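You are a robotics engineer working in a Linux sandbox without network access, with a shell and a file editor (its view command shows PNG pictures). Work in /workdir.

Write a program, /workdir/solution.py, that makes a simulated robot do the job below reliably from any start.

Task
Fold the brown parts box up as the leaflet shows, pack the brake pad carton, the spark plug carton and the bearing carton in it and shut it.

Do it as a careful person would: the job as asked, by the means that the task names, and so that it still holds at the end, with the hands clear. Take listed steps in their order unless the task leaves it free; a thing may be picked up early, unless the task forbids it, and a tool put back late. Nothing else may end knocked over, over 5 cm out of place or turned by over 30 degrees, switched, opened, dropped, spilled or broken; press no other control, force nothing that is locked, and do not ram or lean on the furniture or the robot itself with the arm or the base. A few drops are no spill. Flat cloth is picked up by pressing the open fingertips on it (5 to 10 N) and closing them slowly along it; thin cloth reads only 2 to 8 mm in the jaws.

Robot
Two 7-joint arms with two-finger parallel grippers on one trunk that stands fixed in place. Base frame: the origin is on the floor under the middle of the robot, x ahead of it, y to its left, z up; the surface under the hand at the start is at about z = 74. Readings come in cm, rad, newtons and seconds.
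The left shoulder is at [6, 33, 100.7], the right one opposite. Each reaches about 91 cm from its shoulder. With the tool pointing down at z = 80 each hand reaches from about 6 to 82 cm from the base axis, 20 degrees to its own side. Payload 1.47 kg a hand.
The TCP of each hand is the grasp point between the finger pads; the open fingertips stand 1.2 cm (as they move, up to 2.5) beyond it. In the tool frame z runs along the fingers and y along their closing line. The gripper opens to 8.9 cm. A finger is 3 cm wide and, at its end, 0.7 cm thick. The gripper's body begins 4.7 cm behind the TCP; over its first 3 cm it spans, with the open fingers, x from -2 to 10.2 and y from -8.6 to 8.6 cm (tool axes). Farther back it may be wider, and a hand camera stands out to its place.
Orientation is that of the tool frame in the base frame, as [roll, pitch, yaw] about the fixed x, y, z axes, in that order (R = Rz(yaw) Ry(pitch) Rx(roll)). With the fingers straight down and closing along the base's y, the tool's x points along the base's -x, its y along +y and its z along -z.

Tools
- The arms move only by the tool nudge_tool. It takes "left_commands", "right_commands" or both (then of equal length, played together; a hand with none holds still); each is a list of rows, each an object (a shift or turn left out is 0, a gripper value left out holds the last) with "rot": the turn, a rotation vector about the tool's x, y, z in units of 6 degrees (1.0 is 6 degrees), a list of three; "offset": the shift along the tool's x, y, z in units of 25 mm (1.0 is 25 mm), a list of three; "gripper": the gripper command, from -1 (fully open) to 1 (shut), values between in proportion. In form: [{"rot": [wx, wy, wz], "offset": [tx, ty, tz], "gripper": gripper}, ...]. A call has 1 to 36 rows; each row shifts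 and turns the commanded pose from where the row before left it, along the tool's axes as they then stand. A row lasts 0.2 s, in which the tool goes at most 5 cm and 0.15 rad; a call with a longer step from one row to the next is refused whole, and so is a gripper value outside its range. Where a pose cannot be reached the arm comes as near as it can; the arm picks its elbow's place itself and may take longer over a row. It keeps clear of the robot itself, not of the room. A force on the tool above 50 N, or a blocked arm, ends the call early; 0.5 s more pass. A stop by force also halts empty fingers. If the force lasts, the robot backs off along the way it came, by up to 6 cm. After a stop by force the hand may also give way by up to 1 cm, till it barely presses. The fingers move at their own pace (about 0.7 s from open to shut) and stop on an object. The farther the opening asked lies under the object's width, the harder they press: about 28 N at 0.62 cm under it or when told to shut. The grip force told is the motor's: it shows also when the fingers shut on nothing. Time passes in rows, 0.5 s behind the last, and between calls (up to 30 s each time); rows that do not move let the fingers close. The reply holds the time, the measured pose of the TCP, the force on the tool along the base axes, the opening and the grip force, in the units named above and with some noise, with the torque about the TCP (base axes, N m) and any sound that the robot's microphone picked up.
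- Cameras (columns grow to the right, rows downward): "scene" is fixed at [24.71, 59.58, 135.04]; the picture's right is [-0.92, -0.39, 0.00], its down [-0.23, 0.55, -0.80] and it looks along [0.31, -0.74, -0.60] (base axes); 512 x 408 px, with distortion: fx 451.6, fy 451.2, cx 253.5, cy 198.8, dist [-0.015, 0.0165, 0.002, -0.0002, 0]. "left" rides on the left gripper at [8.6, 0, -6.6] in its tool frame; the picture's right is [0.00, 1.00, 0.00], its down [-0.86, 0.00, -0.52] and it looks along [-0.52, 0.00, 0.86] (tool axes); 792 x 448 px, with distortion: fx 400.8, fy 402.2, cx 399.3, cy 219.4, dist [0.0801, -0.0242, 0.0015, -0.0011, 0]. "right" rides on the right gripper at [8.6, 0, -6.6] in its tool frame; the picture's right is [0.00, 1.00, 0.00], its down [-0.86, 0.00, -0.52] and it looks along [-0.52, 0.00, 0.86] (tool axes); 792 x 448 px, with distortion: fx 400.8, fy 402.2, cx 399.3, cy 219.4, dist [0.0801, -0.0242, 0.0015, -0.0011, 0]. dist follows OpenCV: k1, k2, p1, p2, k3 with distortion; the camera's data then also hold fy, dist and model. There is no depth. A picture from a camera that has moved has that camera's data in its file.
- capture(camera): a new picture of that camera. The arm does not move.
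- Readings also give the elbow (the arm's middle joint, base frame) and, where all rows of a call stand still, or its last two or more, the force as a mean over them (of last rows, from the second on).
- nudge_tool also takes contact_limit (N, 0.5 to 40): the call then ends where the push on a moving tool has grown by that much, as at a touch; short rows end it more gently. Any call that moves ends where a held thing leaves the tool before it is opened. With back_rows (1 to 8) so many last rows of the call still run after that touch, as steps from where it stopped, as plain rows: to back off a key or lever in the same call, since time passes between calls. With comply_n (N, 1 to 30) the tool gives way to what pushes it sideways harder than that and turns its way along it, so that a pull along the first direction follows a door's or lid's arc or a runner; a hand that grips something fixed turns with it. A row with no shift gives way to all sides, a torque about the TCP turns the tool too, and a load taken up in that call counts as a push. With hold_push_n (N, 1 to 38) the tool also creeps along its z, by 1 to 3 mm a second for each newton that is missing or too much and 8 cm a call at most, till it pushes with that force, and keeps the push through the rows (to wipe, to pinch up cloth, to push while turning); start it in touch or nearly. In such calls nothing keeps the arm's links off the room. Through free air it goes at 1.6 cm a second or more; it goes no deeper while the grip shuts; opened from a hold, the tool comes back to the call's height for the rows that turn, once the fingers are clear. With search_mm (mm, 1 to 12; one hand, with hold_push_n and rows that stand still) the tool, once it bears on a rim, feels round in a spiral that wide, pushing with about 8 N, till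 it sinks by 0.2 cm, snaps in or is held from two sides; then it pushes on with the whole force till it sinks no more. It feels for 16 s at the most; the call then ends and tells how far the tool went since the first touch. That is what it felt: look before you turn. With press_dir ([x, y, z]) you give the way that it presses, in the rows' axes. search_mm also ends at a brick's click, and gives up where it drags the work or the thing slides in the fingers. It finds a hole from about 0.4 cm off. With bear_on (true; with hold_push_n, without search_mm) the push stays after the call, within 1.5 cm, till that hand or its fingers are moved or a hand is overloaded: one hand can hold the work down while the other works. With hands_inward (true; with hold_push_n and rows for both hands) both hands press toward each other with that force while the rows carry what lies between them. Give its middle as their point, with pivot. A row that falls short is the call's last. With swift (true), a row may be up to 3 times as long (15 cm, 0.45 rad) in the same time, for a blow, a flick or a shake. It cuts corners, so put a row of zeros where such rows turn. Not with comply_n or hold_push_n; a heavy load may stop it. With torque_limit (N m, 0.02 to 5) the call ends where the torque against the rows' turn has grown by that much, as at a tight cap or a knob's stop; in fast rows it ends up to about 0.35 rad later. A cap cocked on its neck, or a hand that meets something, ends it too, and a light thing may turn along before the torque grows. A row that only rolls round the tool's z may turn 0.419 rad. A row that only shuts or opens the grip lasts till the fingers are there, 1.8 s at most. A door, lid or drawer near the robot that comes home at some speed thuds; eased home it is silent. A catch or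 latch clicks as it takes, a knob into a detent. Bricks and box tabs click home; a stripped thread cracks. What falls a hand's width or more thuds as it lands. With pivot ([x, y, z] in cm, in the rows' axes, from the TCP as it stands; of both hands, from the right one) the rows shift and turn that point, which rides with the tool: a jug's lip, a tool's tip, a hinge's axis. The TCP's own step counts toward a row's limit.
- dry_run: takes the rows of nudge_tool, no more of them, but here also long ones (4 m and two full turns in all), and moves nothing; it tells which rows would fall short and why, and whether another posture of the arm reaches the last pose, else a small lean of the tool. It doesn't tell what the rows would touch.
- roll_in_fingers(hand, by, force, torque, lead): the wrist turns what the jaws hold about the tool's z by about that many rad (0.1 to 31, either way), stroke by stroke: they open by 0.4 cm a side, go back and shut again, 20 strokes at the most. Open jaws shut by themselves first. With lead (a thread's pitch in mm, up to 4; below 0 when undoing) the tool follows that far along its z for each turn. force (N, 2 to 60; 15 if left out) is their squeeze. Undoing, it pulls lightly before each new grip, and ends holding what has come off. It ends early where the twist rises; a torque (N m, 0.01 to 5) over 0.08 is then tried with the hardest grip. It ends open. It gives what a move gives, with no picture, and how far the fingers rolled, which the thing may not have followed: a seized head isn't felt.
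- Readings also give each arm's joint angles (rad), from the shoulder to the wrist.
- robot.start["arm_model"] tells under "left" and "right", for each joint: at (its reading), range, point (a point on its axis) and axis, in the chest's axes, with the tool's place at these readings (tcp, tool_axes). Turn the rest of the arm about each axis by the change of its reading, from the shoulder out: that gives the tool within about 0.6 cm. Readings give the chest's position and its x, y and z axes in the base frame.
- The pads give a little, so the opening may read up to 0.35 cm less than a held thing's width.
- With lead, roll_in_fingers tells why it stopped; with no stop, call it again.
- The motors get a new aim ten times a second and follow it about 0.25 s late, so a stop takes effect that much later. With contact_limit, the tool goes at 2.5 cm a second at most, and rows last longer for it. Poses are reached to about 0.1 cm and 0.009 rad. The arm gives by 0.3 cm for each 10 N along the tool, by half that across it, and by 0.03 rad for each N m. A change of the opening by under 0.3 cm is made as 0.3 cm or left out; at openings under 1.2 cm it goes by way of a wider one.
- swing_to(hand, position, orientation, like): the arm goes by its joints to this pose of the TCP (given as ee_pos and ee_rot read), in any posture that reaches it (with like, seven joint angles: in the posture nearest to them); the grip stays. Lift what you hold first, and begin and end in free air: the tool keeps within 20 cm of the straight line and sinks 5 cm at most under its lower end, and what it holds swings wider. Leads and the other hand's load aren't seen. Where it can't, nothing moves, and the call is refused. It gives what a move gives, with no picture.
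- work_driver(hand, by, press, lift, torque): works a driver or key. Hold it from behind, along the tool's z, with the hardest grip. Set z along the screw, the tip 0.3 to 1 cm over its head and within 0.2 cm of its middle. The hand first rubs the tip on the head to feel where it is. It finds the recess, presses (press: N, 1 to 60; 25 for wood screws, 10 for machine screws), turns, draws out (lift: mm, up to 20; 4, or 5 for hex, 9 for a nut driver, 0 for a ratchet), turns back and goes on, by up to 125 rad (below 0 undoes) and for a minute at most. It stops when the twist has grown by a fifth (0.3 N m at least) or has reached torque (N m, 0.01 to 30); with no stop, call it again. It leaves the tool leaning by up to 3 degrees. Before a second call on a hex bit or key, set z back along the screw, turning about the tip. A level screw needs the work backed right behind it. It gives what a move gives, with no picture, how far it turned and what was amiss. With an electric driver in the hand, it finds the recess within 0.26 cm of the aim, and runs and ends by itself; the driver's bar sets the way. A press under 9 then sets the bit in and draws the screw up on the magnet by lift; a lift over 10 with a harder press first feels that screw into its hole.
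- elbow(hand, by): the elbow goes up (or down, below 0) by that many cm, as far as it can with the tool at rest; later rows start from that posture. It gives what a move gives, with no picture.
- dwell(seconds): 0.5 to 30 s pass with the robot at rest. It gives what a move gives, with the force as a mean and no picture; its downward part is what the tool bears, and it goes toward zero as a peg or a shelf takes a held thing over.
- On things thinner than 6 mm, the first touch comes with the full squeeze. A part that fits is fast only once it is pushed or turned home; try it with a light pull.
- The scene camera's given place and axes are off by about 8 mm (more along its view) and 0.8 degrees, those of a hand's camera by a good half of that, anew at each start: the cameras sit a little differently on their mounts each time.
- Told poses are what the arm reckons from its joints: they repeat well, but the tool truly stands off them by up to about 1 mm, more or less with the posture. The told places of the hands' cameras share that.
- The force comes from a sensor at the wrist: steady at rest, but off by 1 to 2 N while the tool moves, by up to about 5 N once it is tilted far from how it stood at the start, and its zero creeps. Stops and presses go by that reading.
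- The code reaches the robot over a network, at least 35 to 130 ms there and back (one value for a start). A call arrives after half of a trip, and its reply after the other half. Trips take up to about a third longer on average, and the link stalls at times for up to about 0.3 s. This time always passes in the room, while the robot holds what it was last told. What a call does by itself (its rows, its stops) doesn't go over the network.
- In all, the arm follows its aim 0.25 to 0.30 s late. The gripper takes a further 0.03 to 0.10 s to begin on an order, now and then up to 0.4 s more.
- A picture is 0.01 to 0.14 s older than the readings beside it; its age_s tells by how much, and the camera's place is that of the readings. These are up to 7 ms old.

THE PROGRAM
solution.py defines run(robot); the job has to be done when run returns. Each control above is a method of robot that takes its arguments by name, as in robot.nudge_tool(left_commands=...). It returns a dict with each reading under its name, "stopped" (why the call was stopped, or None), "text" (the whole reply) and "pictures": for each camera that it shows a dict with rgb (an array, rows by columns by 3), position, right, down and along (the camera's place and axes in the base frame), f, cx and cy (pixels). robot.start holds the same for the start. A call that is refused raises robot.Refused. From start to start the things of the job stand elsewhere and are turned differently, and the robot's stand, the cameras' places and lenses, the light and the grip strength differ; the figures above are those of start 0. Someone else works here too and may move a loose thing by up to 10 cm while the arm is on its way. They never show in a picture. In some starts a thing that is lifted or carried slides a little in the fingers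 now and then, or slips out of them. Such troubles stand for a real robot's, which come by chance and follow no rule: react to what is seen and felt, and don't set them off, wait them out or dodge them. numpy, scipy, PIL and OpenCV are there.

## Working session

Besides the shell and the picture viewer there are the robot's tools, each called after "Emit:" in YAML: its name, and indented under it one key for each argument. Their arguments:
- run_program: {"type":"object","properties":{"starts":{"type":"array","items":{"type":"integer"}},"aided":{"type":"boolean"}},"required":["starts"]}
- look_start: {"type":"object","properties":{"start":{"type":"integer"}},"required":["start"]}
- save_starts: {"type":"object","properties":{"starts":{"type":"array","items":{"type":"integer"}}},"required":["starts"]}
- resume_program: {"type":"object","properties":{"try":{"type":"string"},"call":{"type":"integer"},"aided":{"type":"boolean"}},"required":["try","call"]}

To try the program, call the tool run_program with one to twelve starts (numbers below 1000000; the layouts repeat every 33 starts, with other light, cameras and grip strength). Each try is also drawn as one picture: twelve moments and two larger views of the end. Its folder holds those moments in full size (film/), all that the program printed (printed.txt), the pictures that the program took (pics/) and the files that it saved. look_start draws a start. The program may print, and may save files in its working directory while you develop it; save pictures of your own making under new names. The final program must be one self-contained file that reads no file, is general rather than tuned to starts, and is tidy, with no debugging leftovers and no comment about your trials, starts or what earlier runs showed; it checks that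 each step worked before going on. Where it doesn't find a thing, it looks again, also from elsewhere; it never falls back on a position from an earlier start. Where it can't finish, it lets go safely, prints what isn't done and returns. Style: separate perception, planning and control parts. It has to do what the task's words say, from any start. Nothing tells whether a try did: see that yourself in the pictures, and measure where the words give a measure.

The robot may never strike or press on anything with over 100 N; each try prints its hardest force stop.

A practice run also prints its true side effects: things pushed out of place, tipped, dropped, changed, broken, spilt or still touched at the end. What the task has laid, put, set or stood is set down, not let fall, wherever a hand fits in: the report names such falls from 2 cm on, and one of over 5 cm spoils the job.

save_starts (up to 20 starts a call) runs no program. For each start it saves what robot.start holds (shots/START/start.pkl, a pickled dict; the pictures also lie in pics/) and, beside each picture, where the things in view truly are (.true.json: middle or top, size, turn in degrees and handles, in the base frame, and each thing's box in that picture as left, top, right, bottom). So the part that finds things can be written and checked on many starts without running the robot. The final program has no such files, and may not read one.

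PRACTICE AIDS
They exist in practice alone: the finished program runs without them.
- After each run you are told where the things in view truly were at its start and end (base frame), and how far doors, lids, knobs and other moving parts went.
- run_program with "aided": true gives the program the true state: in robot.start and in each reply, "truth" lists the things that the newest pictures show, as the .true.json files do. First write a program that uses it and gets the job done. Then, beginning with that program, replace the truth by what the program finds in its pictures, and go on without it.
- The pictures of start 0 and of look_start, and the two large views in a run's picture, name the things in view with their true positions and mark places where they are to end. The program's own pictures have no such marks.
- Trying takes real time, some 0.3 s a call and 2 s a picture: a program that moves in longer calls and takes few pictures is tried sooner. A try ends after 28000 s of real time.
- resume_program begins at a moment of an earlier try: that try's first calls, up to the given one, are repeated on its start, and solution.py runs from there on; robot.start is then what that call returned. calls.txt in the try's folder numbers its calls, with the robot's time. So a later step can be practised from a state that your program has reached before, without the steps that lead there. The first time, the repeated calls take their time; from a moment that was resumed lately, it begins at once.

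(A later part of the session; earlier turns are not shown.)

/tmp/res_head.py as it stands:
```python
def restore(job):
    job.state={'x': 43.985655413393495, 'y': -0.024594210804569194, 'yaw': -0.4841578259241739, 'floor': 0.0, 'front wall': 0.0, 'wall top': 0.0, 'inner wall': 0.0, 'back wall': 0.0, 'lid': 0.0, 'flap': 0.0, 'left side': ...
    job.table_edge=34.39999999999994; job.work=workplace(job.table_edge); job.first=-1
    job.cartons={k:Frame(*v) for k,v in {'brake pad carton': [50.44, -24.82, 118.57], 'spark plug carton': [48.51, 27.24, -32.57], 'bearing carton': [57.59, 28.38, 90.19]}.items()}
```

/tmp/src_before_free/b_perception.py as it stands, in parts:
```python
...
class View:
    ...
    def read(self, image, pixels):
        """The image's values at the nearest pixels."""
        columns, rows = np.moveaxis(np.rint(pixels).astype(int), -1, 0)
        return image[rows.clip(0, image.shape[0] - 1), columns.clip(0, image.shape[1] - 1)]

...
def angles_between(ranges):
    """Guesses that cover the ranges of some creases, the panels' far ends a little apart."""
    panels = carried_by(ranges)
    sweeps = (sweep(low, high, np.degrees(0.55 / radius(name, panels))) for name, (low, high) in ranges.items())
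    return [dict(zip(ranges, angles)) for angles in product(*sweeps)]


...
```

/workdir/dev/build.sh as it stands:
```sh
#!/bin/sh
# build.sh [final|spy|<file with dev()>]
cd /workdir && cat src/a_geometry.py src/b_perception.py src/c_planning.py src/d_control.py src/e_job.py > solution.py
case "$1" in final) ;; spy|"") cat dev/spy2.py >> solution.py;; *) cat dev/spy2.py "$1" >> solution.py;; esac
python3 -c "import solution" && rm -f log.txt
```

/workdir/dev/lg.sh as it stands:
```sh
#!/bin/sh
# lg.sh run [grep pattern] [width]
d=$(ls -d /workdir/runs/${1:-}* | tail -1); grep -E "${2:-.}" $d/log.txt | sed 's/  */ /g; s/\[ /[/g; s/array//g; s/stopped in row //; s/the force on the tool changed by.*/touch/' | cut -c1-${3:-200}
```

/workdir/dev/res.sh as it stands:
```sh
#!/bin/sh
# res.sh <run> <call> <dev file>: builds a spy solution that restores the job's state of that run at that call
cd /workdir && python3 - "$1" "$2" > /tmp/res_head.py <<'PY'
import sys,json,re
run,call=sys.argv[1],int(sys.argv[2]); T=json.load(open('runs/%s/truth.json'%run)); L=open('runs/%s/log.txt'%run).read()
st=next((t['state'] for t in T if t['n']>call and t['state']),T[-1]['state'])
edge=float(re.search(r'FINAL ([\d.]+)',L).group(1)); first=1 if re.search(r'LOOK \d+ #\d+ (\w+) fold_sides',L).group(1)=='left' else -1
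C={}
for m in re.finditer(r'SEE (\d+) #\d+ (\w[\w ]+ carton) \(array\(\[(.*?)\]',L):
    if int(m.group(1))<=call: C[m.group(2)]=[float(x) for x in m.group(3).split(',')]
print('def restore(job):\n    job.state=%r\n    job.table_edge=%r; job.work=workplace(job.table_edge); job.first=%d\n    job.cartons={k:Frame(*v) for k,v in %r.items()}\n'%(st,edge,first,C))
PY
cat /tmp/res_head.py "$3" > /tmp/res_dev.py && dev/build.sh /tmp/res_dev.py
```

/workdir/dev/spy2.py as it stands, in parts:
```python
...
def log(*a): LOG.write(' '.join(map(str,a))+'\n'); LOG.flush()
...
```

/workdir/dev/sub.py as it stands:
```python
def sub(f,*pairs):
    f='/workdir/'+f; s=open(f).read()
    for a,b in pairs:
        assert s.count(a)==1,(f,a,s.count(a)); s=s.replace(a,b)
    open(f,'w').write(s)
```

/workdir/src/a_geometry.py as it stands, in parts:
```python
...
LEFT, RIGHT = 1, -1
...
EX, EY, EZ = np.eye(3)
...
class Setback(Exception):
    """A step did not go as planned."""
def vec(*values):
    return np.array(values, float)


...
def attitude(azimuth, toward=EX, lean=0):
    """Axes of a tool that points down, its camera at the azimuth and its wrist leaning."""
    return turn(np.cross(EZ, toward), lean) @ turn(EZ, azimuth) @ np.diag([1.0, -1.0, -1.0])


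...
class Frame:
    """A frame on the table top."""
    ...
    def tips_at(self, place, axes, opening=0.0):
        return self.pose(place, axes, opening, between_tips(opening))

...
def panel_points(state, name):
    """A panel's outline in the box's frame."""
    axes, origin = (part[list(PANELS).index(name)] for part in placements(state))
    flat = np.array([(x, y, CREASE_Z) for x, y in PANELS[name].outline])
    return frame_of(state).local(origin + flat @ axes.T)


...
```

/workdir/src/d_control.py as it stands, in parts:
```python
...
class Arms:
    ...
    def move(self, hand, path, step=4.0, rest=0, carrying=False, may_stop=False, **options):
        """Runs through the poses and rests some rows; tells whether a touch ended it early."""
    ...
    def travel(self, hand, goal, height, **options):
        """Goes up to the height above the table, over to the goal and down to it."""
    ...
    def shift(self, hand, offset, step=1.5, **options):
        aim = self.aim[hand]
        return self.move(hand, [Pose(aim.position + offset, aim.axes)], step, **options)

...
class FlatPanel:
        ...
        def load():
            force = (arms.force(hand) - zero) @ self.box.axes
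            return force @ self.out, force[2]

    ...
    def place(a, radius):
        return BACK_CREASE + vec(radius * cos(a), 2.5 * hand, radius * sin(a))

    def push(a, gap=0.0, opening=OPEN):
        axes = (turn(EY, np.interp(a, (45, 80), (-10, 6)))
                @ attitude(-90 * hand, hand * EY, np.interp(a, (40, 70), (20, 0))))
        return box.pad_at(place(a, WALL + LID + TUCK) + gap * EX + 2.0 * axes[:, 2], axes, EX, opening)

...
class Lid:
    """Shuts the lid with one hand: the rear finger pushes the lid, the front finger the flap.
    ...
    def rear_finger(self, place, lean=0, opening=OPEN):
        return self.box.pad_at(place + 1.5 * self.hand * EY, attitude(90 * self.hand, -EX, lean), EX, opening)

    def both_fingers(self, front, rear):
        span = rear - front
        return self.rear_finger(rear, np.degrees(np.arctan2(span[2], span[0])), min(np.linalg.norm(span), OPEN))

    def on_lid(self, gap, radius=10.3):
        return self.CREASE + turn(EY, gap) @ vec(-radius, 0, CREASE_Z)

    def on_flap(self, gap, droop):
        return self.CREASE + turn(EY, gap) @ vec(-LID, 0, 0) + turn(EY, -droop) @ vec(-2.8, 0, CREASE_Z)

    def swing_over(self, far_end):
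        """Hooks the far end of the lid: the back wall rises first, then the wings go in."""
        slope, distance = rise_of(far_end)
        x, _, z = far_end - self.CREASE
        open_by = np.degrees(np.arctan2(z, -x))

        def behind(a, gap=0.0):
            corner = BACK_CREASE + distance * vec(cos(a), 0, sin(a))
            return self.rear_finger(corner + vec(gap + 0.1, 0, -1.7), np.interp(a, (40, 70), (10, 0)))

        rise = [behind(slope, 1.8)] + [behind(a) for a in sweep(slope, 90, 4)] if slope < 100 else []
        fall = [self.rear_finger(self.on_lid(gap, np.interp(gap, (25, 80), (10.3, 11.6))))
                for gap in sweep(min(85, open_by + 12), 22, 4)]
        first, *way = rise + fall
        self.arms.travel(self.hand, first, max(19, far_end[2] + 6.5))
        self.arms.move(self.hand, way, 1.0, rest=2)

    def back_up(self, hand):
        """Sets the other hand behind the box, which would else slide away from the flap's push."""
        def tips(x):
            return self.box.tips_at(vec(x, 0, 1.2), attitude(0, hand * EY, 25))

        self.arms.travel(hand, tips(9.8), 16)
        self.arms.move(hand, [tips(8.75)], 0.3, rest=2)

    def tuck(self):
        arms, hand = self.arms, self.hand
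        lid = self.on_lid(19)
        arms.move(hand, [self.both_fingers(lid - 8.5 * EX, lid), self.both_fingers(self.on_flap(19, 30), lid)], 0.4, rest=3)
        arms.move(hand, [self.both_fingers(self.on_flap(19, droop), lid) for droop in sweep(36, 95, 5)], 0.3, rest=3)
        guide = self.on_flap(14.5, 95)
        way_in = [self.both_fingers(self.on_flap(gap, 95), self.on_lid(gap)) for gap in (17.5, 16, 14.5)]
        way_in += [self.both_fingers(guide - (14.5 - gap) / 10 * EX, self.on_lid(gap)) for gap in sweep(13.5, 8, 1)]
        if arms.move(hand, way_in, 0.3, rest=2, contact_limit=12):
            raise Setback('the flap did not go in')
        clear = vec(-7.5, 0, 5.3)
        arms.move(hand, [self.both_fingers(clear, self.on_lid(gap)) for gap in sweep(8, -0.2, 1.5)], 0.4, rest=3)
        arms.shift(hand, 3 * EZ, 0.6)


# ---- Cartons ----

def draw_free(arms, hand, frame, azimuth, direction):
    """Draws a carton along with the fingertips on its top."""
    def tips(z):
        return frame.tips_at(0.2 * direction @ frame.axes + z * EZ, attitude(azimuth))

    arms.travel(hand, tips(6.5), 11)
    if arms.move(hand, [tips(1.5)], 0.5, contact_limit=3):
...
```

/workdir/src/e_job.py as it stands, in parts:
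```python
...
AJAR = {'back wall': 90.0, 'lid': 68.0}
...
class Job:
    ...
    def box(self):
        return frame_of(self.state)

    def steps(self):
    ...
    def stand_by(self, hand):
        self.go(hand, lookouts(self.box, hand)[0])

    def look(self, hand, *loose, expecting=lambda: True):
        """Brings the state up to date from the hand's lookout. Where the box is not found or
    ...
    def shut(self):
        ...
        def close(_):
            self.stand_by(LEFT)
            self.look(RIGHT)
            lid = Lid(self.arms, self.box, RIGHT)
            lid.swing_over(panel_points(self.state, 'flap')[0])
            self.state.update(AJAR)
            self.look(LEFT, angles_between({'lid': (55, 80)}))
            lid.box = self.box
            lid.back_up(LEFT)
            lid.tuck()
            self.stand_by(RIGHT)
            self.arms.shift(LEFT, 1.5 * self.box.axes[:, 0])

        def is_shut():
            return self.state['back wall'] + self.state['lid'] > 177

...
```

```bash
cd /workdir; grep -n "" runs/051_start49/log.txt | tail -90 | cut -c1-330
```

```text
229:SEE 215 #40 spark plug carton (array([ 43.73,   1.84, 180.8 ]), 'm0.09', array([-0.07,  0.14, -1.2 ])) 
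230:LOOK 216 #41 right pack [44.01  0.23  1.28] err [-0.03 -0.01  0.21] sup 0.73 {}
231:  217 713.0 l travel<find<pack_one [15.24 27.83 14.  ] F [-0.3 -0.4  0. ] op 8.89 0.1 q [-27  20  35 111 -14  54  14] 
232:SEE 218 #42 bearing carton (array([57.98, 28.35, 91.07]), 'm0.06', array([ 0.18, -0.05,  0.07])) 
233:  219 717.0 l travel<pick_up<take [14.61 27.79  5.18] F [ 0.1 -0.2 -0.1] op 7.18 0.1 q [-13  25  19 116 -12  40 105] 
234:  220 719.0 l pick_up<take<bring [14.62 27.78  2.98] F [-0.  -0.4 -0.2] op 7.18 0.1 q [-12  28  18 116 -13  37 105] 
235:  221 720.6 l grip<pick_up<take [14.62 27.79  3.03] F [ 0.1 -0.5  0.4] op 4.79 20.9 q [-12  28  17 116 -13  38 105] 
236:END 222 #43 bearing carton [-395. -395. -367. -314. -238. -104.   37.  175.  303.]
237:  223 723.2 l travel<carry<bring [ 0.25 17.01  7.96] F [ 0.1 -0.4 -1. ] op 4.79 20.6 q [ -4   4  27 140  -3  36 116] 
238:END 224 #44 bearing carton [-396. -396. -368. -315. -239. -105.   36.  175.  302.]
239:LOOK 225 #45 right pack [44.    0.23  1.27] err [-0.04 -0.01  0.19] sup 0.76 {}
240:  226 725.0 l travel<carry<bring [0.22 5.41 7.92] F [-0.1 -0.2 -1.1] op 4.79 21.3 q [  4  15  32 128 -12  40 136] 
241:  227 727.3 l set_down<bring<pack_one [0.22 5.45 4.06] F [-0.2 -0.5 -0.9] op 4.79 21.3 q [  7  20  29 128 -17  35 139] 
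242:  228 728.9 l set_down<bring<pack_one [0.28 5.42 3.31] F [-0.3 -0.2  0.2] op 4.79 20.7 q [  7  21  28 128 -18  34 139] ['stopped in row 5 (left hand): the force on the tool changed by as much as was asked; the c']
243:  229 730.3 l grip<set_down<bring [0.29 5.42 3.31] F [-0.  -0.4 -0.2] op 5.51 0.0 q [  7  21  28 128 -18  34 140] 
244:  230 731.7 l shift<set_down<bring [0.29 5.53 9.31] F [-0.1 -0.1 -0.3] op 5.51 0.1 q [  5  13  32 127 -10  42 134] 
245:  231 736.1 l travel<find<check [ 1.19  5.42 13.99] F [-0.4 -0.4 -0.1] op 8.89 0.1 q [  3   9  33 123  -6  50  40] 
246:SEE 232 #46 bearing carton (array([44.02,  5.75,  1.43]), 'm0.06', array([-0.08, -0.05,  0.43])) 
247:SEE 232 #46 bearing carton (array([44.17,  5.75,  1.38]), 'm0.09', array([ 0.07, -0.05,  0.38])) 
248:LOOK 233 #47 right pack [44.    0.24  1.28] err [-0.03  0.    0.27] sup 0.75 {}
249:  234 740.2 l travel<stand_by<find [ 3.98 14.09 21.96] F [-0.  -0.5 -0.4] op 8.89 0.0 q [ -3  -2  26 121   1  61 114] 
250:  235 744.0 r travel<find<pack_one [ 1.1  -4.28 14.06] F [ 0.3 -0.1  0.4] op 8.85 0.0 q [ 18  10  19 120  -4  50  40] 
251:SEE 236 #48 brake pad carton (array([ 44.02,  -4.03, 180.66]), 'm0.03', array([-0.18, -0.03, -0.34])) 
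252:SEE 236 #48 brake pad carton (array([44.21, -4.03,  0.66]), 'm0.02', array([ 0.01, -0.03, -0.34])) 
253:  237 748.0 r travel<stand_by<find [  3.99 -13.99  22.  ] F [0.3 0.2 0.5] op 8.85 0.1 q [ 12   0  12 119   1  62 113] 
254:  238 751.8 l travel<find<pack_one [ 0.83  1.58 13.98] F [-0.2 -0.3 -0.2] op 8.89 0.1 q [  3  14  38 118 -11  52  47] 
255:SEE 239 #49 spark plug carton (array([43.82,  1.47,  4.08]), 'm0.12', array([ 0.02, -0.23,  2.08])) 
256:SEE 239 #49 spark plug carton (array([ 43.99,   1.47, 184.03]), 'm0.13', array([ 0.19, -0.23,  2.03])) 
257:  240 755.1 l travel<find<pack_one [ 0.59  1.97 14.03] F [-0.2 -0.3 -0.2] op 8.89 0.1 q [  7  12  33 119  -8  51  94] 
258:SEE 241 #50 spark plug carton (array([ 40.71,   1.29, 207.72]), 'm1.43', array([-3.09, -0.41, 25.72])) 
259:SEE 241 #50 spark plug carton (array([40.82,  1.38, 28.03]), 'm1.46', array([-2.98, -0.32, 26.03])) 
260:  242 758.6 l travel<find<pack_one [-3.3   2.27 13.99] F [-0.1 -0.4 -0.3] op 8.89 0.1 q [ 10   6  32 126  -4  49 144] 
261:SEE 243 #51 spark plug carton (array([43.76,  1.64,  0.78]), 'm0.05', array([-0.04, -0.06, -1.22])) 
262:SEE 243 #51 spark plug carton (array([43.66,  1.82,  0.21]), 'm0.09', array([-0.14,  0.12, -1.79])) 
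263:  244 763.2 l travel<find<pack_one [ 1.26  5.46 13.91] F [-0.2 -0.3 -0.2] op 8.89 0.1 q [  1   9  35 123  -7  50  40] 
264:SEE 245 #52 bearing carton (array([44.04,  5.74, 91.55]), 'm0.05', array([-0.06, -0.06,  0.55])) 
265:SEE 245 #52 bearing carton (array([44.18,  5.74, 91.47]), 'm0.08', array([ 0.08, -0.06,  0.47])) 
266:== shut the lid 727
267:  246 767.1 l travel<stand_by<close [ 4.01 14.   22.04] F [-0.  -0.3 -0.2] op 8.89 0.1 q [ -4  -2  28 120   1  61 114] 
268:LOOK 247 #53 right shut [44.    0.26  1.25] err [-0.01  0.01  0.15] sup 0.74 {}
269:  248 769.9 r travel<swing_over<close [19.01 -1.51  9.02] F [0.2 0.1 0.8] op 8.85 0.0 q [ 23  39   9  88 -16  46 129] 
270:  249 777.7 r swing_over<close<shut [-1.27 -1.65 16.25] F [ 1.8 -0.   1.1] op 8.89 0.9 q [ 24   7  17 120  -2  53 131] 
271:  250 781.1 r swing_over<close<shut [-6.86 -1.57  9.62] F [-0.1  0.3  2. ] op 8.89 0.3 q [ 27   7  19 133  -3  40 136] 
272:LOOK 251 #54 left shut [43.83  0.21  1.35] err [2.25 0.02 0.32] sup 0.57 {lid: (69, 67)}
273:  252 786.1 l travel<back_up<close [9.78 1.1  3.3 ] F [-0.1 -0.3 -0.4] op 0.0 22.6 q [ -3  35  33 117  10  22  16] 
274:  253 787.9 l back_up<close<shut [8.81 1.02 3.39] F [ 1.8  0.1 -0.2] op 0.0 21.7 q [ -4  34  35 119  11  21  15] 
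275:  254 790.7 r tuck<close<shut [-7.53 -1.6   7.45] F [-0.1 -0.1  1.5] op 8.85 0.5 q [ 27   9  19 135  -4  36 138] 
276:PRINT Setback: injected lid failure.
277:  255 792.1 l let_go<let_go<shut [8.75 0.98 3.42] F [ 0.4 -0.6  0. ] op 1.48 0.0 q [ -4  34  35 119  11  21  15] 
278:  256 795.9 l shift<let_go<let_go [ 8.75  1.   15.9 ] F [-0.1 -0.4 -0.2] op 1.48 0.0 q [ -9  18  40 116  17  38  17] 
279:  257 797.1 r let_go<let_go<shut [-7.5  -1.58  7.36] F [ 0.4 -0.2  1.5] op 8.89 0.4 q [ 27   9  19 135  -4  36 138] 
280:  258 799.9 r shift<let_go<let_go [-7.59 -1.53 16.03] F [ 0.3 -0.1  0.6] op 8.85 0.0 q [ 27  -2  19 131   1  51 134] 
281:  259 802.1 r travel<stand_by<check [  4.03 -13.92  22.03] F [ 0.6 -0.   0.5] op 8.85 0.0 q [ 17  -1   8 119   0  62 113] 
282:  260 806.3 l travel<look<check [ 3.98 14.02 21.97] F [-0.  -0.4 -0.2] op 8.89 0.2 q [ -6  -3  30 121   1  61 114] 
283:LOOK 261 #55 left shut [43.64  0.22  1.46] err [-0.05  0.04  0.07] sup 0.69 {back wall: (52, 52), lid: (47, 47), flap: (64, 63)}
284:  262 813.5 l travel<look<check [-0.66 17.02 27.02] F [ 0.1 -0.5 -0.1] op 8.89 0.1 q [ -9 -17  28 125   9  71 107] 
285:LOOK 263 #56 left shut [43.65  0.21  1.51] err [-0.05  0.03  0.09] sup 0.72 {back wall: (51, 52), lid: (48, 47), flap: (63, 63)}
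286:  264 827.2 l travel<look<check [ 8.19 12.97 27.91] F [-0.  -0.2 -0.2] op 8.89 0.2 q [ -8   4  33 105  -2  72 116] 
287:LOOK 265 #57 left shut [43.65  0.21  1.49] err [-0.05  0.03  0.03] sup 0.74 {back wall: (52, 52), lid: (47, 47), flap: (64, 63)}
288:  266 847.8 l travel<stand_by<close [ 3.99 14.   22.03] F [-0.  -0.4  0.1] op 8.89 0.0 q [ -8  -3  32 121   1  62 115] 
289:LOOK 267 #58 right shut [43.67  0.21  1.34] err [-0.01  0.04 -0.02] sup 0.75 {}
290:  268 850.4 r travel<swing_over<close [ 5.27 -1.51 16.24] F [0.3 0.1 0.6] op 8.85 0.1 q [ 24  16  13 108  -4  57 128] 
291:  269 855.5 r swing_over<close<shut [-5.78 -1.11 11.32] F [ 9.4 -1.4 22.4] op 8.82 0.0 q [ 29   5  17 133  -3  40 137] 
292:LOOK 270 left shut LOST {x: 39, yaw: -2, front wall: 89, wall top: 84, inner wall: 95, back wall: 72, lid: 61, flap: 63, Lside: 90, Lfront ear: 90, Lback ear: 91, Lwing: 86, Rside: 90, Rfront ear: 90, Rback ear: 103, Rwing: 88}
293:LOOK 270 left shut LOST {x: 39, yaw: -2, front wall: 89, wall top: 84, inner wall: 95, back wall: 72, lid: 61, flap: 63, Lside: 90, Lfront ear: 90, Lback ear: 91, Lwing: 86, Rside: 90, Rfront ear: 90, Rback ear: 103, Rwing: 88}
294:  271 858.7 l travel<look<close [-1.03 16.94 27.05] F [-0.2 -0.3 -0.1] op 8.89 0.1 q [ -8 -18  28 126   9  70 107] 
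295:LOOK 272 #60 left shut [38.69  0.51 -2.63] err [-0.14 -0.11 -1.09] sup 0.47 {lid: (54, 64)}
296:  273 865.6 l travel<back_up<close [9.8  1.12 3.38] F [-0.1 -0.2 -0.3] op 0.0 22.4 q [  4  28  29 125  27  21   2] 
297:  274 867.4 l back_up<close<shut [8.86 1.02 3.39] F [ 1.5  0.7 -0.3] op 0.0 21.8 q [  4  27  30 127  28  20   2] 
298:  275 872.4 r tuck<tuck<close [-5.48 -1.35 10.03] F [1.3 0.3 1.6] op 5.59 3.2 q [ 32   1  19 140  -8  36 150] ['stopped in row 20 (right hand): the held thing left the tool; the commanded pose is now th']
299:  276 873.2 r tuck<tuck<close [-5.44 -1.37 10.06] F [1.2 2.1 3.1] op 5.59 3.2 q [ 32   1  19 140  -7  36 149] 
300:  277 879.4 r tuck<tuck<close [-5.37 -1.5   9.02] F [-0.7  1.3  2.4] op 3.38 2.0 q [-28 -38  96 152  17  14 149] 
301:  278 882.1 r tuck<tuck<close [-5.66 -1.44  8.36] F [ 1.4 -0.2  4. ] op 3.69 5.5 q [-30 -35  97 151  18  15 147] ['stopped in row 11 (right hand): the force on the tool changed by as much as was asked; the']
302:PRINT Setback: the flap did not go in.
303:  279 883.5 l let_go<let_go<shut [8.85 1.   3.4 ] F [ 0.  -0.2 -0.3] op 1.48 0.0 q [  4  27  30 127  28  20   2] 
304:  280 887.3 l shift<let_go<let_go [ 8.88  1.06 15.92] F [ 0.1 -0.3 -0.1] op 1.48 0.0 q [  1   9  30 124  28  39   8] 
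305:  281 888.7 r let_go<let_go<shut [-5.71 -1.46  8.37] F [ 0.  -0.5  1.9] op 5.28 1.0 q [-30 -34  96 151  18  16 147] 
306:  282 891.3 r shift<let_go<let_go [-5.58 -1.48 15.95] F [0.2 0.2 0.9] op 5.24 0.1 q [-14 -38  75 148  17  30 142] ['heard: thud, thud']
307:  283 893.5 r travel<stand_by<check [  4.2  -14.02  21.88] F [0.4 0.2 0.7] op 8.89 0.0 q [-18 -14  43 129  11  63 112] 
308:  284 897.7 l travel<look<check [ 3.99 13.99 21.95] F [ 0.2 -0.4  0.1] op 8.89 0.1 q [ -3 -11  28 128   6  61 109] 
309:LOOK 285 left shut LOST {x: 39, y: 1, yaw: -2, front wall: 89, wall top: 84, inner wall: 95, back wall: 80, lid: 64, flap: 63, Lside: 90, Lfront ear: 90, Lback ear: 91, Lwing: 88, Rside: 91, Rfront ear: 90, Rback ear: 93, Rwing: 91}
310:LOOK 285 left shut LOST {x: 39, y: 1, yaw: -2, front wall: 89, wall top: 84, inner wall: 95, back wall: 80, lid: 64, flap: 63, Lside: 90, Lfront ear: 90, Lback ear: 91, Lwing: 88, Rside: 91, Rfront ear: 90, Rback ear: 93, Rwing: 91}
311:  286 912.0 l travel<look<check [-1.04 16.99 27.  ] F [ 0.2 -0.2 -0.1] op 8.89 0.0 q [ -2 -25  23 132  10  72 103] 
312:LOOK 287 left shut LOST {x: 39, y: 1, yaw: -2, front wall: 89, wall top: 84, inner wall: 95, back wall: 80, lid: 64, flap: 63, Lside: 90, Lfront ear: 90, Lback ear: 91, Lwing: 88, Rside: 91, Rfront ear: 90, Rback ear: 93, Rwing: 91}
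313:LOOK 287 left shut LOST {x: 39, y: 1, yaw: -2, front wall: 89, wall top: 84, inner wall: 95, back wall: 80, lid: 64, flap: 63, Lside: 90, Lfront ear: 90, Lback ear: 91, Lwing: 88, Rside: 91, Rfront ear: 90, Rback ear: 93, Rwing: 91}
314:  288 936.0 l travel<look<check [ 8.08 12.99 27.93] F [ 0.3 -0.2 -0.2] op 8.89 0.0 q [ -4  -4  29 112   2  71 111] 
315:LOOK 289 left shut LOST {x: 39, y: 1, yaw: -2, front wall: 89, wall top: 84, inner wall: 95, back wall: 80, lid: 64, flap: 63, Lside: 90, Lfront ear: 90, Lback ear: 91, Lwing: 88, Rside: 91, Rfront ear: 90, Rback ear: 93, Rwing: 91}
316:LOOK 289 left shut LOST {x: 39, y: 1, yaw: -2, front wall: 89, wall top: 84, inner wall: 95, back wall: 80, lid: 64, flap: 63, Lside: 90, Lfront ear: 90, Lback ear: 91, Lwing: 88, Rside: 91, Rfront ear: 90, Rback ear: 93, Rwing: 91}
317:PRINT SETBACK shut the lid the box does not look as expected
318:FINAL 34.39999999999994 {x: np.float64(38.8), y: np.float64(0.6), yaw: np.float64(-1.5), floor: 0.0, front wall: 89.4, wall top: 83.8, inner wall: 95.2, back wall: 80.1, lid: 63.7, flap: 63.3, Lside: 90.0, Lfront ear: 89.5, Lback ear: 90.6, Lwing: 88.5, Rside: 91.2, Rfront ear: 89.6, Rback ear: 93.0, Rwing: 90.8}
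```

```bash
cd /workdir; for r in runs/039* runs/040* runs/044*; do echo -n "$r "; grep -E "LOOK.*fold_flap" $r/log.txt | tail -1 | sed 's/.*sup//' | tr '\n' ' '; grep -E "swing_over<close" $r/log.txt | tail -2 | sed 's/.* F \(\[[^]]*\]\).*/\1/' | tr '\n' ' '; python3 - $r <<'E'
import json,sys
T=json.load(open(sys.argv[1]+'/truth.json'))
t=[t for t in T if 'close' in t['tag'] and t['camera']=='left']
if t:
    d={x['name'].replace('brown parts box ',''):x.get('now') for x in t[0]['truth']}
    print({k:d.get(k) for k in ('back wall','lid','lid flap')})
else: print()
E
done; grep -E "travel<carry" runs/051_start49/log.txt | sed 's/ q .*//' | cut -c1-120
```

```text
runs/039_start12  0.69 {back wall: (33, 35), lid: (3, 0), flap: (63, 0)} [1.  1.  0.6] [0.2 0.5 1.6] {'back wall': None, 'lid': 66.8, 'lid flap': 63.0}
runs/039_start44  0.72 {back wall: (35, 34), lid: (0, 0), flap: (62, 0)} [1.2 0.1 0.2] [1.3 0.5 0.1] {'back wall': None, 'lid': 64.3, 'lid flap': 62.8}
runs/039_start5  0.68 {back wall: (35, 36), lid: (-1, 0), flap: (67, 0)} [0.7 0.9 0.7] [0.5 0.2 0.1] {'back wall': None, 'lid': 66.8, 'lid flap': 63.1}
runs/039_start9  0.70 {back wall: (35, 35), lid: (0, 0), flap: (66, 0)} [ 1.9 -0.2  0.1] [1.1 0.8 0.6] {'back wall': None, 'lid': 67.0, 'lid flap': 63.2}
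runs/040_start33  0.73 {back wall: (35, 36), lid: (0, 0), flap: (66, 0)} [ 1.2 -0.5  1.5] [0.7 0.3 1.1] {'back wall': None, 'lid': 66.7, 'lid flap': 62.9}
runs/040_start34  0.75 {back wall: (35, 36), lid: (0, 0), flap: (64, 0)} [2.  0.8 0.4] [1.1 1.3 0.9] {'back wall': None, 'lid': 66.0, 'lid flap': 62.9}
runs/040_start35  0.67 {back wall: (35, 35), lid: (-1, 0), flap: (68, 0)} [0.7 0.1 2. ] [-0.9 -0.1  1.8] {'back wall': None, 'lid': 65.9, 'lid flap': 63.0}
runs/040_start36  0.75 {back wall: (36, 36), lid: (0, 0), flap: (64, 0)} [ 0.7 -0.8  1.5] [0.7 0.1 1.1] {'back wall': None, 'lid': 65.9, 'lid flap': 63.0}
runs/040_start37  0.72 {back wall: (37, 36), lid: (0, 0), flap: (64, 0)} [ 1.5 -0.   1.2] [0.5 0.2 1.2] {'back wall': 90.6, 'lid': 65.9, 'lid flap': 63.1}
runs/040_start40  0.75 {back wall: (36, 36), lid: (0, 0), flap: (66, 0)} [0.9 0.3 1.5] [0.6 0.2 1.4] {'back wall': None, 'lid': 65.6, 'lid flap': 63.2}
runs/040_start41  0.55 {front wall: (90, 46), wall top: (81, 61), inner wall: (98, 61), back wall: (38, 36), lid: (-3, 0), flap: (67, 0)} [-0.1  0.7 -0.8] [-0.   0.7 -0.9] {'back wall': None, 'lid': 63.6, 'lid flap': 62.8}
runs/040_start43 
runs/044_start41  0.68 {back wall: (36, 35), lid: (1, 0), flap: (61, 0)} [ 1.1  1.  -0.3] [0.7 0.  0.4] {'back wall': None, 'lid': 66.1, 'lid flap': 63.1}
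runs/044_start43  0.70 {back wall: (34, 35), lid: (1, 0), flap: (65, 0)} [ 0.4 -0.6  1.4] [0.4 0.3 1.1] {'back wall': None, 'lid': 66.0, 'lid flap': 62.6}
runs/044_start46  0.69 {back wall: (35, 35), lid: (0, 0), flap: (61, 0)} [ 0.6 -0.5  1. ] [-0.7  0.   1.1] {'back wall': 90.6, 'lid': 67.4, 'lid flap': 63.0}
runs/044_start48  0.71 {back wall: (34, 35), lid: (1, 0), flap: (65, 0)} [1.2 0.3 1.2] [ 0.3 -0.5  1.5] {'back wall': None, 'lid': 66.8, 'lid flap': 63.1}
runs/044_start49  0.68 {back wall: (35, 36), lid: (1, 0), flap: (67, 0)} [ 0.9 -0.   1.7] [ 0.7 -0.   1.2] {'back wall': None, 'lid': 65.9, 'lid flap': 63.0}
runs/044_start50  0.69 {back wall: (35, 34), lid: (-1, 0), flap: (69, 0)} [0.8 0.6 0.3] [0.7 0.6 0.3] {'back wall': None, 'lid': 65.7, 'lid flap': 62.8}
runs/044_start51  0.77 {back wall: (35, 36), lid: (1, 0), flap: (64, 0)} [ 1.2 -0.3  2.9] [0.7 0.  2. ] {'back wall': None, 'lid': 66.3, 'lid flap': 62.9}
runs/044_start52  0.63 {back wall: (35, 35), lid: (1, 0), flap: (66, 0)} [1.7 0.2 0.1] [1.5 0.1 0.3] {'back wall': None, 'lid': 66.3, 'lid flap': 63.2}
  52 356.0 r travel<carry<move_aside [ -0.97 -25.11   6.8 ] F [-0.2  0.3 -1.3] op 5.21 21.2
  165 637.0 r travel<carry<bring [  0.23 -17.08   8.4 ] F [ 0.   0.  -1.3] op 5.21 22.3
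  168 639.2 r travel<carry<bring [ 0.23 -4.29  8.44] F [ 0.1 -0.  -1.2] op 5.21 21.5
  183 664.1 l travel<carry<bring [ 0.64 17.94  8.53] F [ 0.3 -0.  -0.3] op 1.56 0.1
  193 677.7 l travel<carry<bring [ 0.19 17.01  8.61] F [ 0.3 -0.2 -0.2] op 1.56 0.0
  203 690.8 l travel<carry<bring [ 0.26 17.02  8.55] F [-0.1 -0.2 -0.7] op 2.39 19.1
  205 692.8 l travel<carry<bring [0.23 1.37 8.53] F [-0.  -0.1 -0.8] op 2.39 19.2
  223 723.2 l travel<carry<bring [ 0.25 17.01  7.96] F [ 0.1 -0.4 -1. ] op 4.79 20.6
  226 725.0 l travel<carry<bring [0.22 5.41 7.92] F [-0.1 -0.2 -1.1] op 4.79 21.3
```

```bash
cd /workdir; cat dev/sub.py; cp -r src /tmp/src_before_lid; python3 - <<'E'
exec(open('dev/sub.py').read())
sub('src/d_control.py',
("""        self.arms.travel(self.hand, first, max(19, far_end[2] + 6.5))
        self.arms.move(self.hand, way, 1.0, rest=2)

    def back_up(self, hand):
        \"\"\"Sets the other hand behind the box, which would else slide away from the flap's push.\"\"\"
        def tips(x):
            return self.box.tips_at(vec(x, 0, 1.2), attitude(0, hand * EY, 25))

        self.arms.travel(hand, tips(9.8), 16)
        self.arms.move(hand, [tips(8.75)], 0.3, rest=2)

    def tuck(self):
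        arms, hand = self.arms, self.hand
        lid = self.on_lid(19)
""",
"""        self.arms.travel(self.hand, first, max(19, far_end[2] + 6.5))
        if self.arms.move(self.hand, way, 1.0, rest=2, contact_limit=10):
            raise Setback('the wings did not go in')

    def helper_tips(self, place):
        \"\"\"The pose in which the other hand's shut fingers have their front edge at a place.\"\"\"
        return self.box.tips_at(place + 1.45 * EX, attitude(0, -self.hand * EY, 25))

    def smooth_down(self):
        \"\"\"Brings down a lid that has been shut before and is too limp to raise the back wall.
        The other hand does that and strokes on over the crease, while this one stops the box.\"\"\"
        def stop(x):
            return self.box.tips_at(vec(x, 0, 2.4), attitude(90 * self.hand, -EX, 50))

        arms, hand = self.arms, self.hand
        arms.travel(hand, stop(-9.5), 19)
        arms.move(hand, [stop(-7.9)], 0.4)
        arms.travel(-hand, self.helper_tips(vec(12, 0, 2.6)), 23)
        stroke = [vec(7.2, 0, 3), vec(7.1, 0, 4.7)] + [self.on_lid(gap, r) + 0.2 * EZ for gap, r in ((35, 1), (25, 3))]
        if arms.move(-hand, [self.helper_tips(place) for place in stroke], 0.4, rest=2, contact_limit=15):
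            raise Setback('the wings did not go in')
        arms.shift(hand, -6 * self.box.axes[:, 0])
        arms.travel(hand, self.rear_finger(self.on_lid(22)), 17)

    def back_up(self):
        \"\"\"Sets the other hand behind the box, which would else slide away from the flap's push.\"\"\"
        self.arms.travel(-self.hand, self.helper_tips(vec(8.35, 0, 1.2)), 16)
        self.arms.move(-self.hand, [self.helper_tips(vec(7.3, 0, 1.2))], 0.3, rest=2)

    def tuck(self):
        \"\"\"Tells whether the flap went in; if not, the hand is back where it began.\"\"\"
        arms, hand = self.arms, self.hand
        lid = self.on_lid(19)
"""),
("""            raise Setback('the flap did not go in')
""","""            arms.move(hand, [self.both_fingers(self.on_flap(19, 95), lid), self.rear_finger(self.on_lid(22))], 0.4)
            return False
"""),
("""        arms.shift(hand, 3 * EZ, 0.6)

""","""        arms.shift(hand, 3 * EZ, 0.6)
        return True

"""))
sub('src/e_job.py',
("""            lid.swing_over(panel_points(self.state, 'flap')[0])
            self.state.update(AJAR)
            self.look(LEFT, angles_between({'lid': (55, 80)}))
            lid.box = self.box
            lid.back_up(LEFT)
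            lid.tuck()
            self.stand_by(RIGHT)
""","""            if self.state['lid'] < 20:
                lid.swing_over(panel_points(self.state, 'flap')[0])
            else:
                lid.smooth_down()
            self.state.update(AJAR)
            if not any(tuck(lid) for _ in range(3)):
                raise Setback('the flap did not go in')
            self.stand_by(RIGHT)
"""),
("""        def is_shut():
""","""        def tuck(lid):
            self.look(LEFT, angles_between({'lid': (55, 80)}))
            lid.box = self.box
            lid.back_up()
            return lid.tuck()

        def is_shut():
"""))
E
cat > /tmp/lid2.py <<'E'
def dev(job,S):
    restore(job); job.state.update({'back wall':52.,'lid':47.,'flap':63.})
    return job.steps()[-1:]
E
sed -i 's/first=1 if re.search(r.LOOK \\d+ #\\d+ (\\w+) fold_sides.,L).group(1)==.left. else -1/m=re.search(r"LOOK \\d+ #\\d+ (\\w+) fold_sides",L); first=1 if m and m.group(1)=="left" else -1/' dev/res.sh; grep -n first= dev/res.sh | cut -c1-250; dev/res.sh 051_start49 265 /tmp/lid2.py; cat /tmp/res_head.py | cut -c1-600
```

```text
def sub(f,*pairs):
    f='/workdir/'+f; s=open(f).read()
    for a,b in pairs:
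        assert s.count(a)==1,(f,a,s.count(a)); s=s.replace(a,b)
    open(f,'w').write(s)
7:edge=float(re.search(r'FINAL ([\d.]+)',L).group(1)); m=re.search(r"LOOK \d+ #\d+ (\w+) fold_sides",L); first=1 if m and m.group(1)=="left" else -1
11:print('def restore(job):\n    job.state=%r\n    job.table_edge=%r; job.work=workplace(job.table_edge); job.first=%d\n    job.cartons={k:Frame(*v) for k,v in %r.items()}\n'%(st,edge,first,C))
def restore(job):
    job.state={'x': 43.647214627124164, 'y': 0.20625067715785078, 'yaw': 1.4883822745299917, 'floor': 0.0, 'front wall': 89.5, 'wall top': 81.0, 'inner wall': 98.0, 'back wall': 51.75137576947524, 'lid': 46.999741484347446, 'flap': 64.33523460954527, 'left side': 89.5, 'left front ear': 89.5, 'left back ear': 93.30555375775118, 'left wing': 87.6099013352066, 'right side': 89.5, 'right front ear': 89.5, 'right back ear': 93.09425695611728, 'right wing': 89.93965364900204, 'left camera 0': -0.13965802391173154, 'left camera 1': -0.32365688707438434, 'left camera 2': 0.2625093488943467, 'left cam
    job.table_edge=34.39999999999994; job.work=workplace(job.table_edge); job.first=-1
    job.cartons={k:Frame(*v) for k,v in {'brake pad carton': [44.21, -4.03, 0.66], 'spark plug carton': [43.66, 1.82, 0.21], 'bearing carton': [44.18, 5.74, 91.47]}.items()}
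```

Emit:
resume_program:
  try: "051_start49"
  call: 346
  aided: true

```text
start 49: the program ran to its end; ended at 858 s after 13 calls; force stops 0; side effects: spark plug carton was let fall 5 cm into its place; picture: runs/052_start49/film.png
truly, at the start (base frame, cm): brown parts box middle [51.1, 2.2, 74.1], turned -116.0 degrees; brake pad carton middle [50.6, -22.8, 75.3], turned -62.0 degrees; brown parts box inside top [51.3, 2.1, 74.3], turned -116.0 degrees; spark plug carton middle [48.7, 27.2, 75.2], turned -34.0 degrees; bearing carton middle [57.8, 28.4, 75.0], turned -89.0 degrees; brown parts box left front ear middle [47.6, 16.5, 74.1], turned to -0.0 degrees (shut 90.0, open 0.0); brown parts box right front ear middle [37.6, -3.7, 74.1], turned to -0.0 degrees (shut 90.0, open 0.0); brown parts box right side middle [46.1, -8.0, 74.1], turned to 0.0 degrees (shut 90.0, open 0.0); brown parts box inner wall middle [38.3, 8.5, 74.1], turned to 0.0 degrees (shut 90.0, open 0.0); brown parts box wall top middle [40.5, 7.4, 74.1], turned to -0.0 degrees (shut 90.0, open 0.0); brown parts box left side middle [56.1, 12.3, 74.1], turned to 0.0 degrees (shut 90.0, open 0.0); brown parts box front wall middle [42.8, 6.3, 74.1], turned to -0.0 degrees (shut 90.0, open 0.0); brown parts box right back ear middle [54.4, -12.1, 74.1], turned to 0.0 degrees (shut 90.0, open 0.0); brown parts box back wall middle [59.5, -2.0, 74.1], turned to -0.0 degrees (shut 90.0, open 0.0); brown parts box left back ear middle [64.4, 8.2, 74.1], turned to 0.0 degrees (shut 90.0, open 0.0); brown parts box right lid wing middle [63.0, -15.2, 74.1], turned to 0.0 degrees (shut 90.0, open 0.0)
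truly, at the end (base frame, cm): brown parts box middle [41.5, 0.2, 74.1], turned -88.0 degrees; brake pad carton middle [41.9, -4.2, 75.6], turned 2.0 degrees; brown parts box inside top [41.6, 0.2, 74.3], turned -88.0 degrees; spark plug carton middle [44.1, 19.6, 75.2], turned -4.0 degrees; brown parts box left lid wing middle [52.5, 9.3, 82.9], turned to 87.3 degrees (shut 90.0, open 0.0); brown parts box right lid wing middle [53.0, -8.1, 82.9], turned to 90.7 degrees (shut 90.0, open 0.0); brown parts box lid flap middle [54.6, 0.6, 89.8], turned to 63.2 degrees (shut 90.0, open 0.0); brown parts box left side middle [41.2, 9.3, 76.3], turned to 89.9 degrees (shut 90.0, open 0.0); brown parts box left back ear middle [48.0, 7.1, 76.3], turned to 93.1 degrees (shut 90.0, open 0.0); brown parts box right side middle [41.8, -9.0, 76.3], turned to 89.6 degrees (shut 90.0, open 0.0); brown parts box lid middle [54.3, 0.6, 82.2], turned to 54.3 degrees (shut 90.0, open 0.0); brown parts box right back ear middle [48.4, -6.3, 76.3], turned to 93.0 degrees (shut 90.0, open 0.0); brown parts box wall top middle [34.6, 0.0, 78.5], turned to 83.8 degrees (shut 90.0, open 0.0); brown parts box back wall middle [50.6, 0.5, 74.9], turned to 21.5 degrees (shut 90.0, open 0.0); brown parts box inner wall middle [35.0, 0.0, 76.4], turned to 95.2 degrees (shut 90.0, open 0.0); brown parts box front wall middle [34.3, 0.0, 76.3], turned to 89.3 degrees (shut 90.0, open 0.0)
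truly, parts that move: brown parts box left front ear turns from 90 (shut) to 0 (open) degrees: -0 at the start, -0 to 90.9 on the way, 89.5 at the end; brown parts box right front ear turns from 90 (shut) to 0 (open) degrees: -0 at the start, -0 to 91.2 on the way, 89.5 at the end; brown parts box right side turns from 90 (shut) to 0 (open) degrees: 0 at the start, 0 to 90.4 on the way, 89.6 at the end; brown parts box inner wall turns from 90 (shut) to 0 (open) degrees: 0 at the start, 0 to 109.1 on the way, 95.2 at the end; brown parts box wall top turns from 90 (shut) to 0 (open) degrees: -0 at the start, -0 to 98.5 on the way, 83.8 at the end; brown parts box left side turns from 90 (shut) to 0 (open) degrees: 0 at the start, 0 to 90.4 on the way, 89.9 at the end; brown parts box front wall turns from 90 (shut) to 0 (open) degrees: -0 at the start, -0 to 90.6 on the way, 89.3 at the end; brown parts box right back ear turns from 90 (shut) to 0 (open) degrees: 0 at the start, 0 to 93.1 on the way, 93 at the end
Setback: the left hand fell short of its goal.
SETBACK shut the lid the left hand fell short of its goal
```

```bash
cd /workdir; dev/lg.sh 052 . 220
```

```text
== shut the lid 0
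 1 829.2 l travel<stand_by<close [4. 13.97 22.05] F [-0. -0.5 -0.2] op 8.89 0.0 q [-11 -3 35 121 2 62 115] 
LOOK 2 #0 right shut [41.53 0.19 1.73] err [0. 0.03 0.4 ] sup 0.54 {}
 3 834.1 r travel<smooth_down<close [-11.45 -0.14 3.96] F [0.4 0.3 1. ] op 0.0 21.7 q [-26 -57 114 156 21 1 166] 
 4 835.1 r smooth_down<close<shut [-11.12 -0.01 3.96] F [0.3 -0.1 0.9] op 0.0 21.3 q [-27 -57 114 155 21 1 165] ['right hand out of reach, approached as far as the arm can: row 2 (row 2: the arm would mee']
 5 840.3 l travel<smooth_down<close [13.59 1.07 6.1 ] F [-4.6 5.6 23. ] op 0.0 22.3 q [-6 34 36 113 6 29 19] 
PRINT Setback: the left hand fell short of its goal.
 6 843.0 l let_go<let_go<shut [13.66 1.15 6.47] F [0. 0. 2.2] op 1.48 0.0 q [-5 34 35 111 6 32 20] 
 7 846.2 l shift<let_go<let_go [13.25 1.14 14.77] F [0.1 -0.1 -0.2] op 1.48 0.0 q [-10 24 41 112 12 38 19] 
 8 847.6 r let_go<let_go<shut [-11.07 -0.04 4. ] F [0.4 0.1 0.8] op 1.48 0.1 q [-27 -57 114 156 21 1 165] 
 9 851.2 r shift<let_go<let_go [-11.19 -0.02 16.01] F [0.3 -0. 1. ] op 1.48 0.1 q [-6 -57 86 157 26 19 147] 
 10 853.8 r travel<stand_by<check [3.96 -14.06 22. ] F [0.4 -0.2 0.6] op 8.85 0.0 q [-25 -7 49 123 6 62 109] 
 11 858.0 l travel<look<check [3.51 14.15 20.47] F [-0.1 -0.5 -0.1] op 8.89 0.0 q [-8 -9 33 129 6 57 113] 
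PRINT SETBACK shut the lid the left hand fell short of its goal
FINAL 34.39999999999994 {x: np.float64(42.2), y: np.float64(0.2), yaw: np.float64(1.7), floor: 0.0, front wall: 0.0, wall top: 83.8, inner wall: 0.0, back wall: 21.5, lid: 54.3, flap: 63.2, Lside: 89.9, Lfront ear: 89.5,
```

View /workdir/runs/052_start49/film.png

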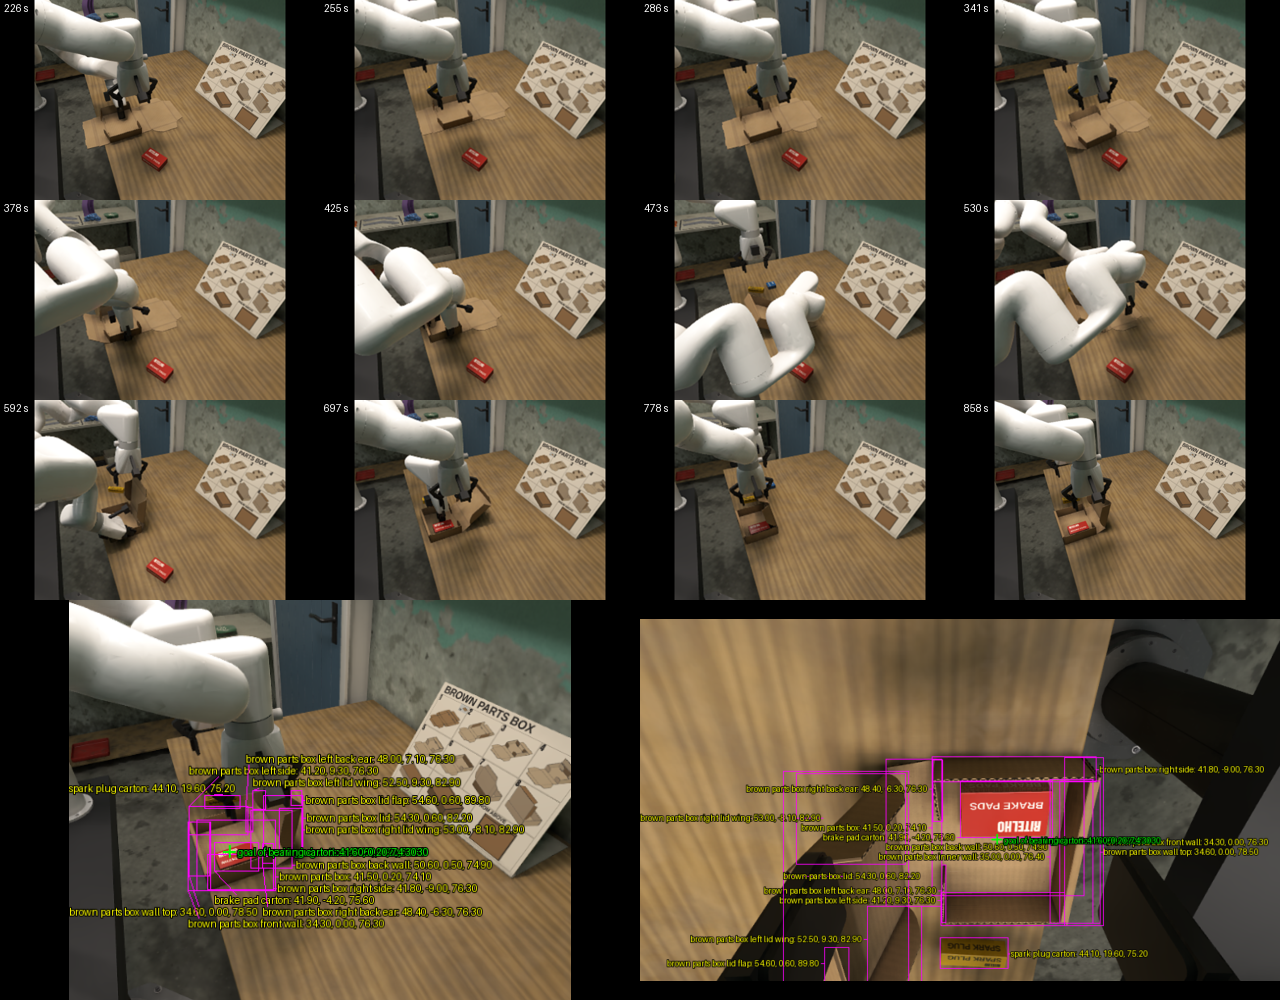

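```bash
cd /workdir; python3 - <<'E'
exec(open('dev/sub.py').read())
sub('src/d_control.py',("attitude(90 * self.hand, -EX, 50))","attitude(90 * self.hand, -EX, 28))"),
("self.helper_tips(vec(12, 0, 2.6)), 23)","self.helper_tips(vec(13.5, 0, 2.6)), 23)"))
E
grep -n -A2 "== shut" runs/044_start48/log.txt runs/044_start43/log.txt | cut -c1-150; grep FINAL runs/044_start4[38]/log.txt | cut -c1-60
cat > /tmp/lid3.py <<'E'
def dev(job,S):
    restore(job)
    real=Lid.tuck; n=[0]
    def tuck(self):
        n[0]+=1
        if n[0]==1:
            self.arms.move(self.hand,[self.rear_finger(self.on_lid(g)) for g in (19,15,12,9)],0.4,rest=3)
            raise Setback('injected lid failure')
        if n[0]==2:
            box=self.box; self.box=Frame(box.x-1.0,box.y,box.yaw); r=real(self); self.box=box; log('TUCK2',r); return r
        return real(self)
    Lid.tuck=tuck
    return job.steps()[-1:]
E
```

```text
runs/044_start48/log.txt:244:== shut the lid 771
runs/044_start48/log.txt-245-  224 577.8 l travel<stand_by<close [ 4.02 14.03 21.97] F [-0.2  0.  -0.1] op 8.88 0.1 q [-39 -16  59 127  16  63 103] 
runs/044_start48/log.txt-246-LOOK 225 #46 right shut [40.53  0.71  0.39] err [0.01 0.07 0.03] sup 0.68 {}
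--
runs/044_start43/log.txt:298:== shut the lid 809
runs/044_start43/log.txt-299-  274 662.9 l travel<stand_by<close [ 3.97 13.99 22.07] F [ 0.2 -0.3 -0.2] op 8.88 0.1 q [-83 -32  91 111  34  72  88] 
runs/044_start43/log.txt-300-LOOK 275 #60 right shut [47.93  0.41  1.62] err [-0.05 -0.02 -0.14] sup 0.70 {}
runs/044_start43/log.txt:FINAL 39.39999999999993 {x: np.floa
runs/044_start48/log.txt:FINAL 29.499999999999957 {x: np.flo
```

```bash
cd /workdir; dev/res.sh 044_start48 223 /tmp/lid3.py; sed -n 221,225p runs/044_start48/calls.txt
```

```text
221 571.6 s capture
222 573.7 s nudge_tool
223 573.8 s capture
224 577.8 s nudge_tool
225 577.8 s capture
```

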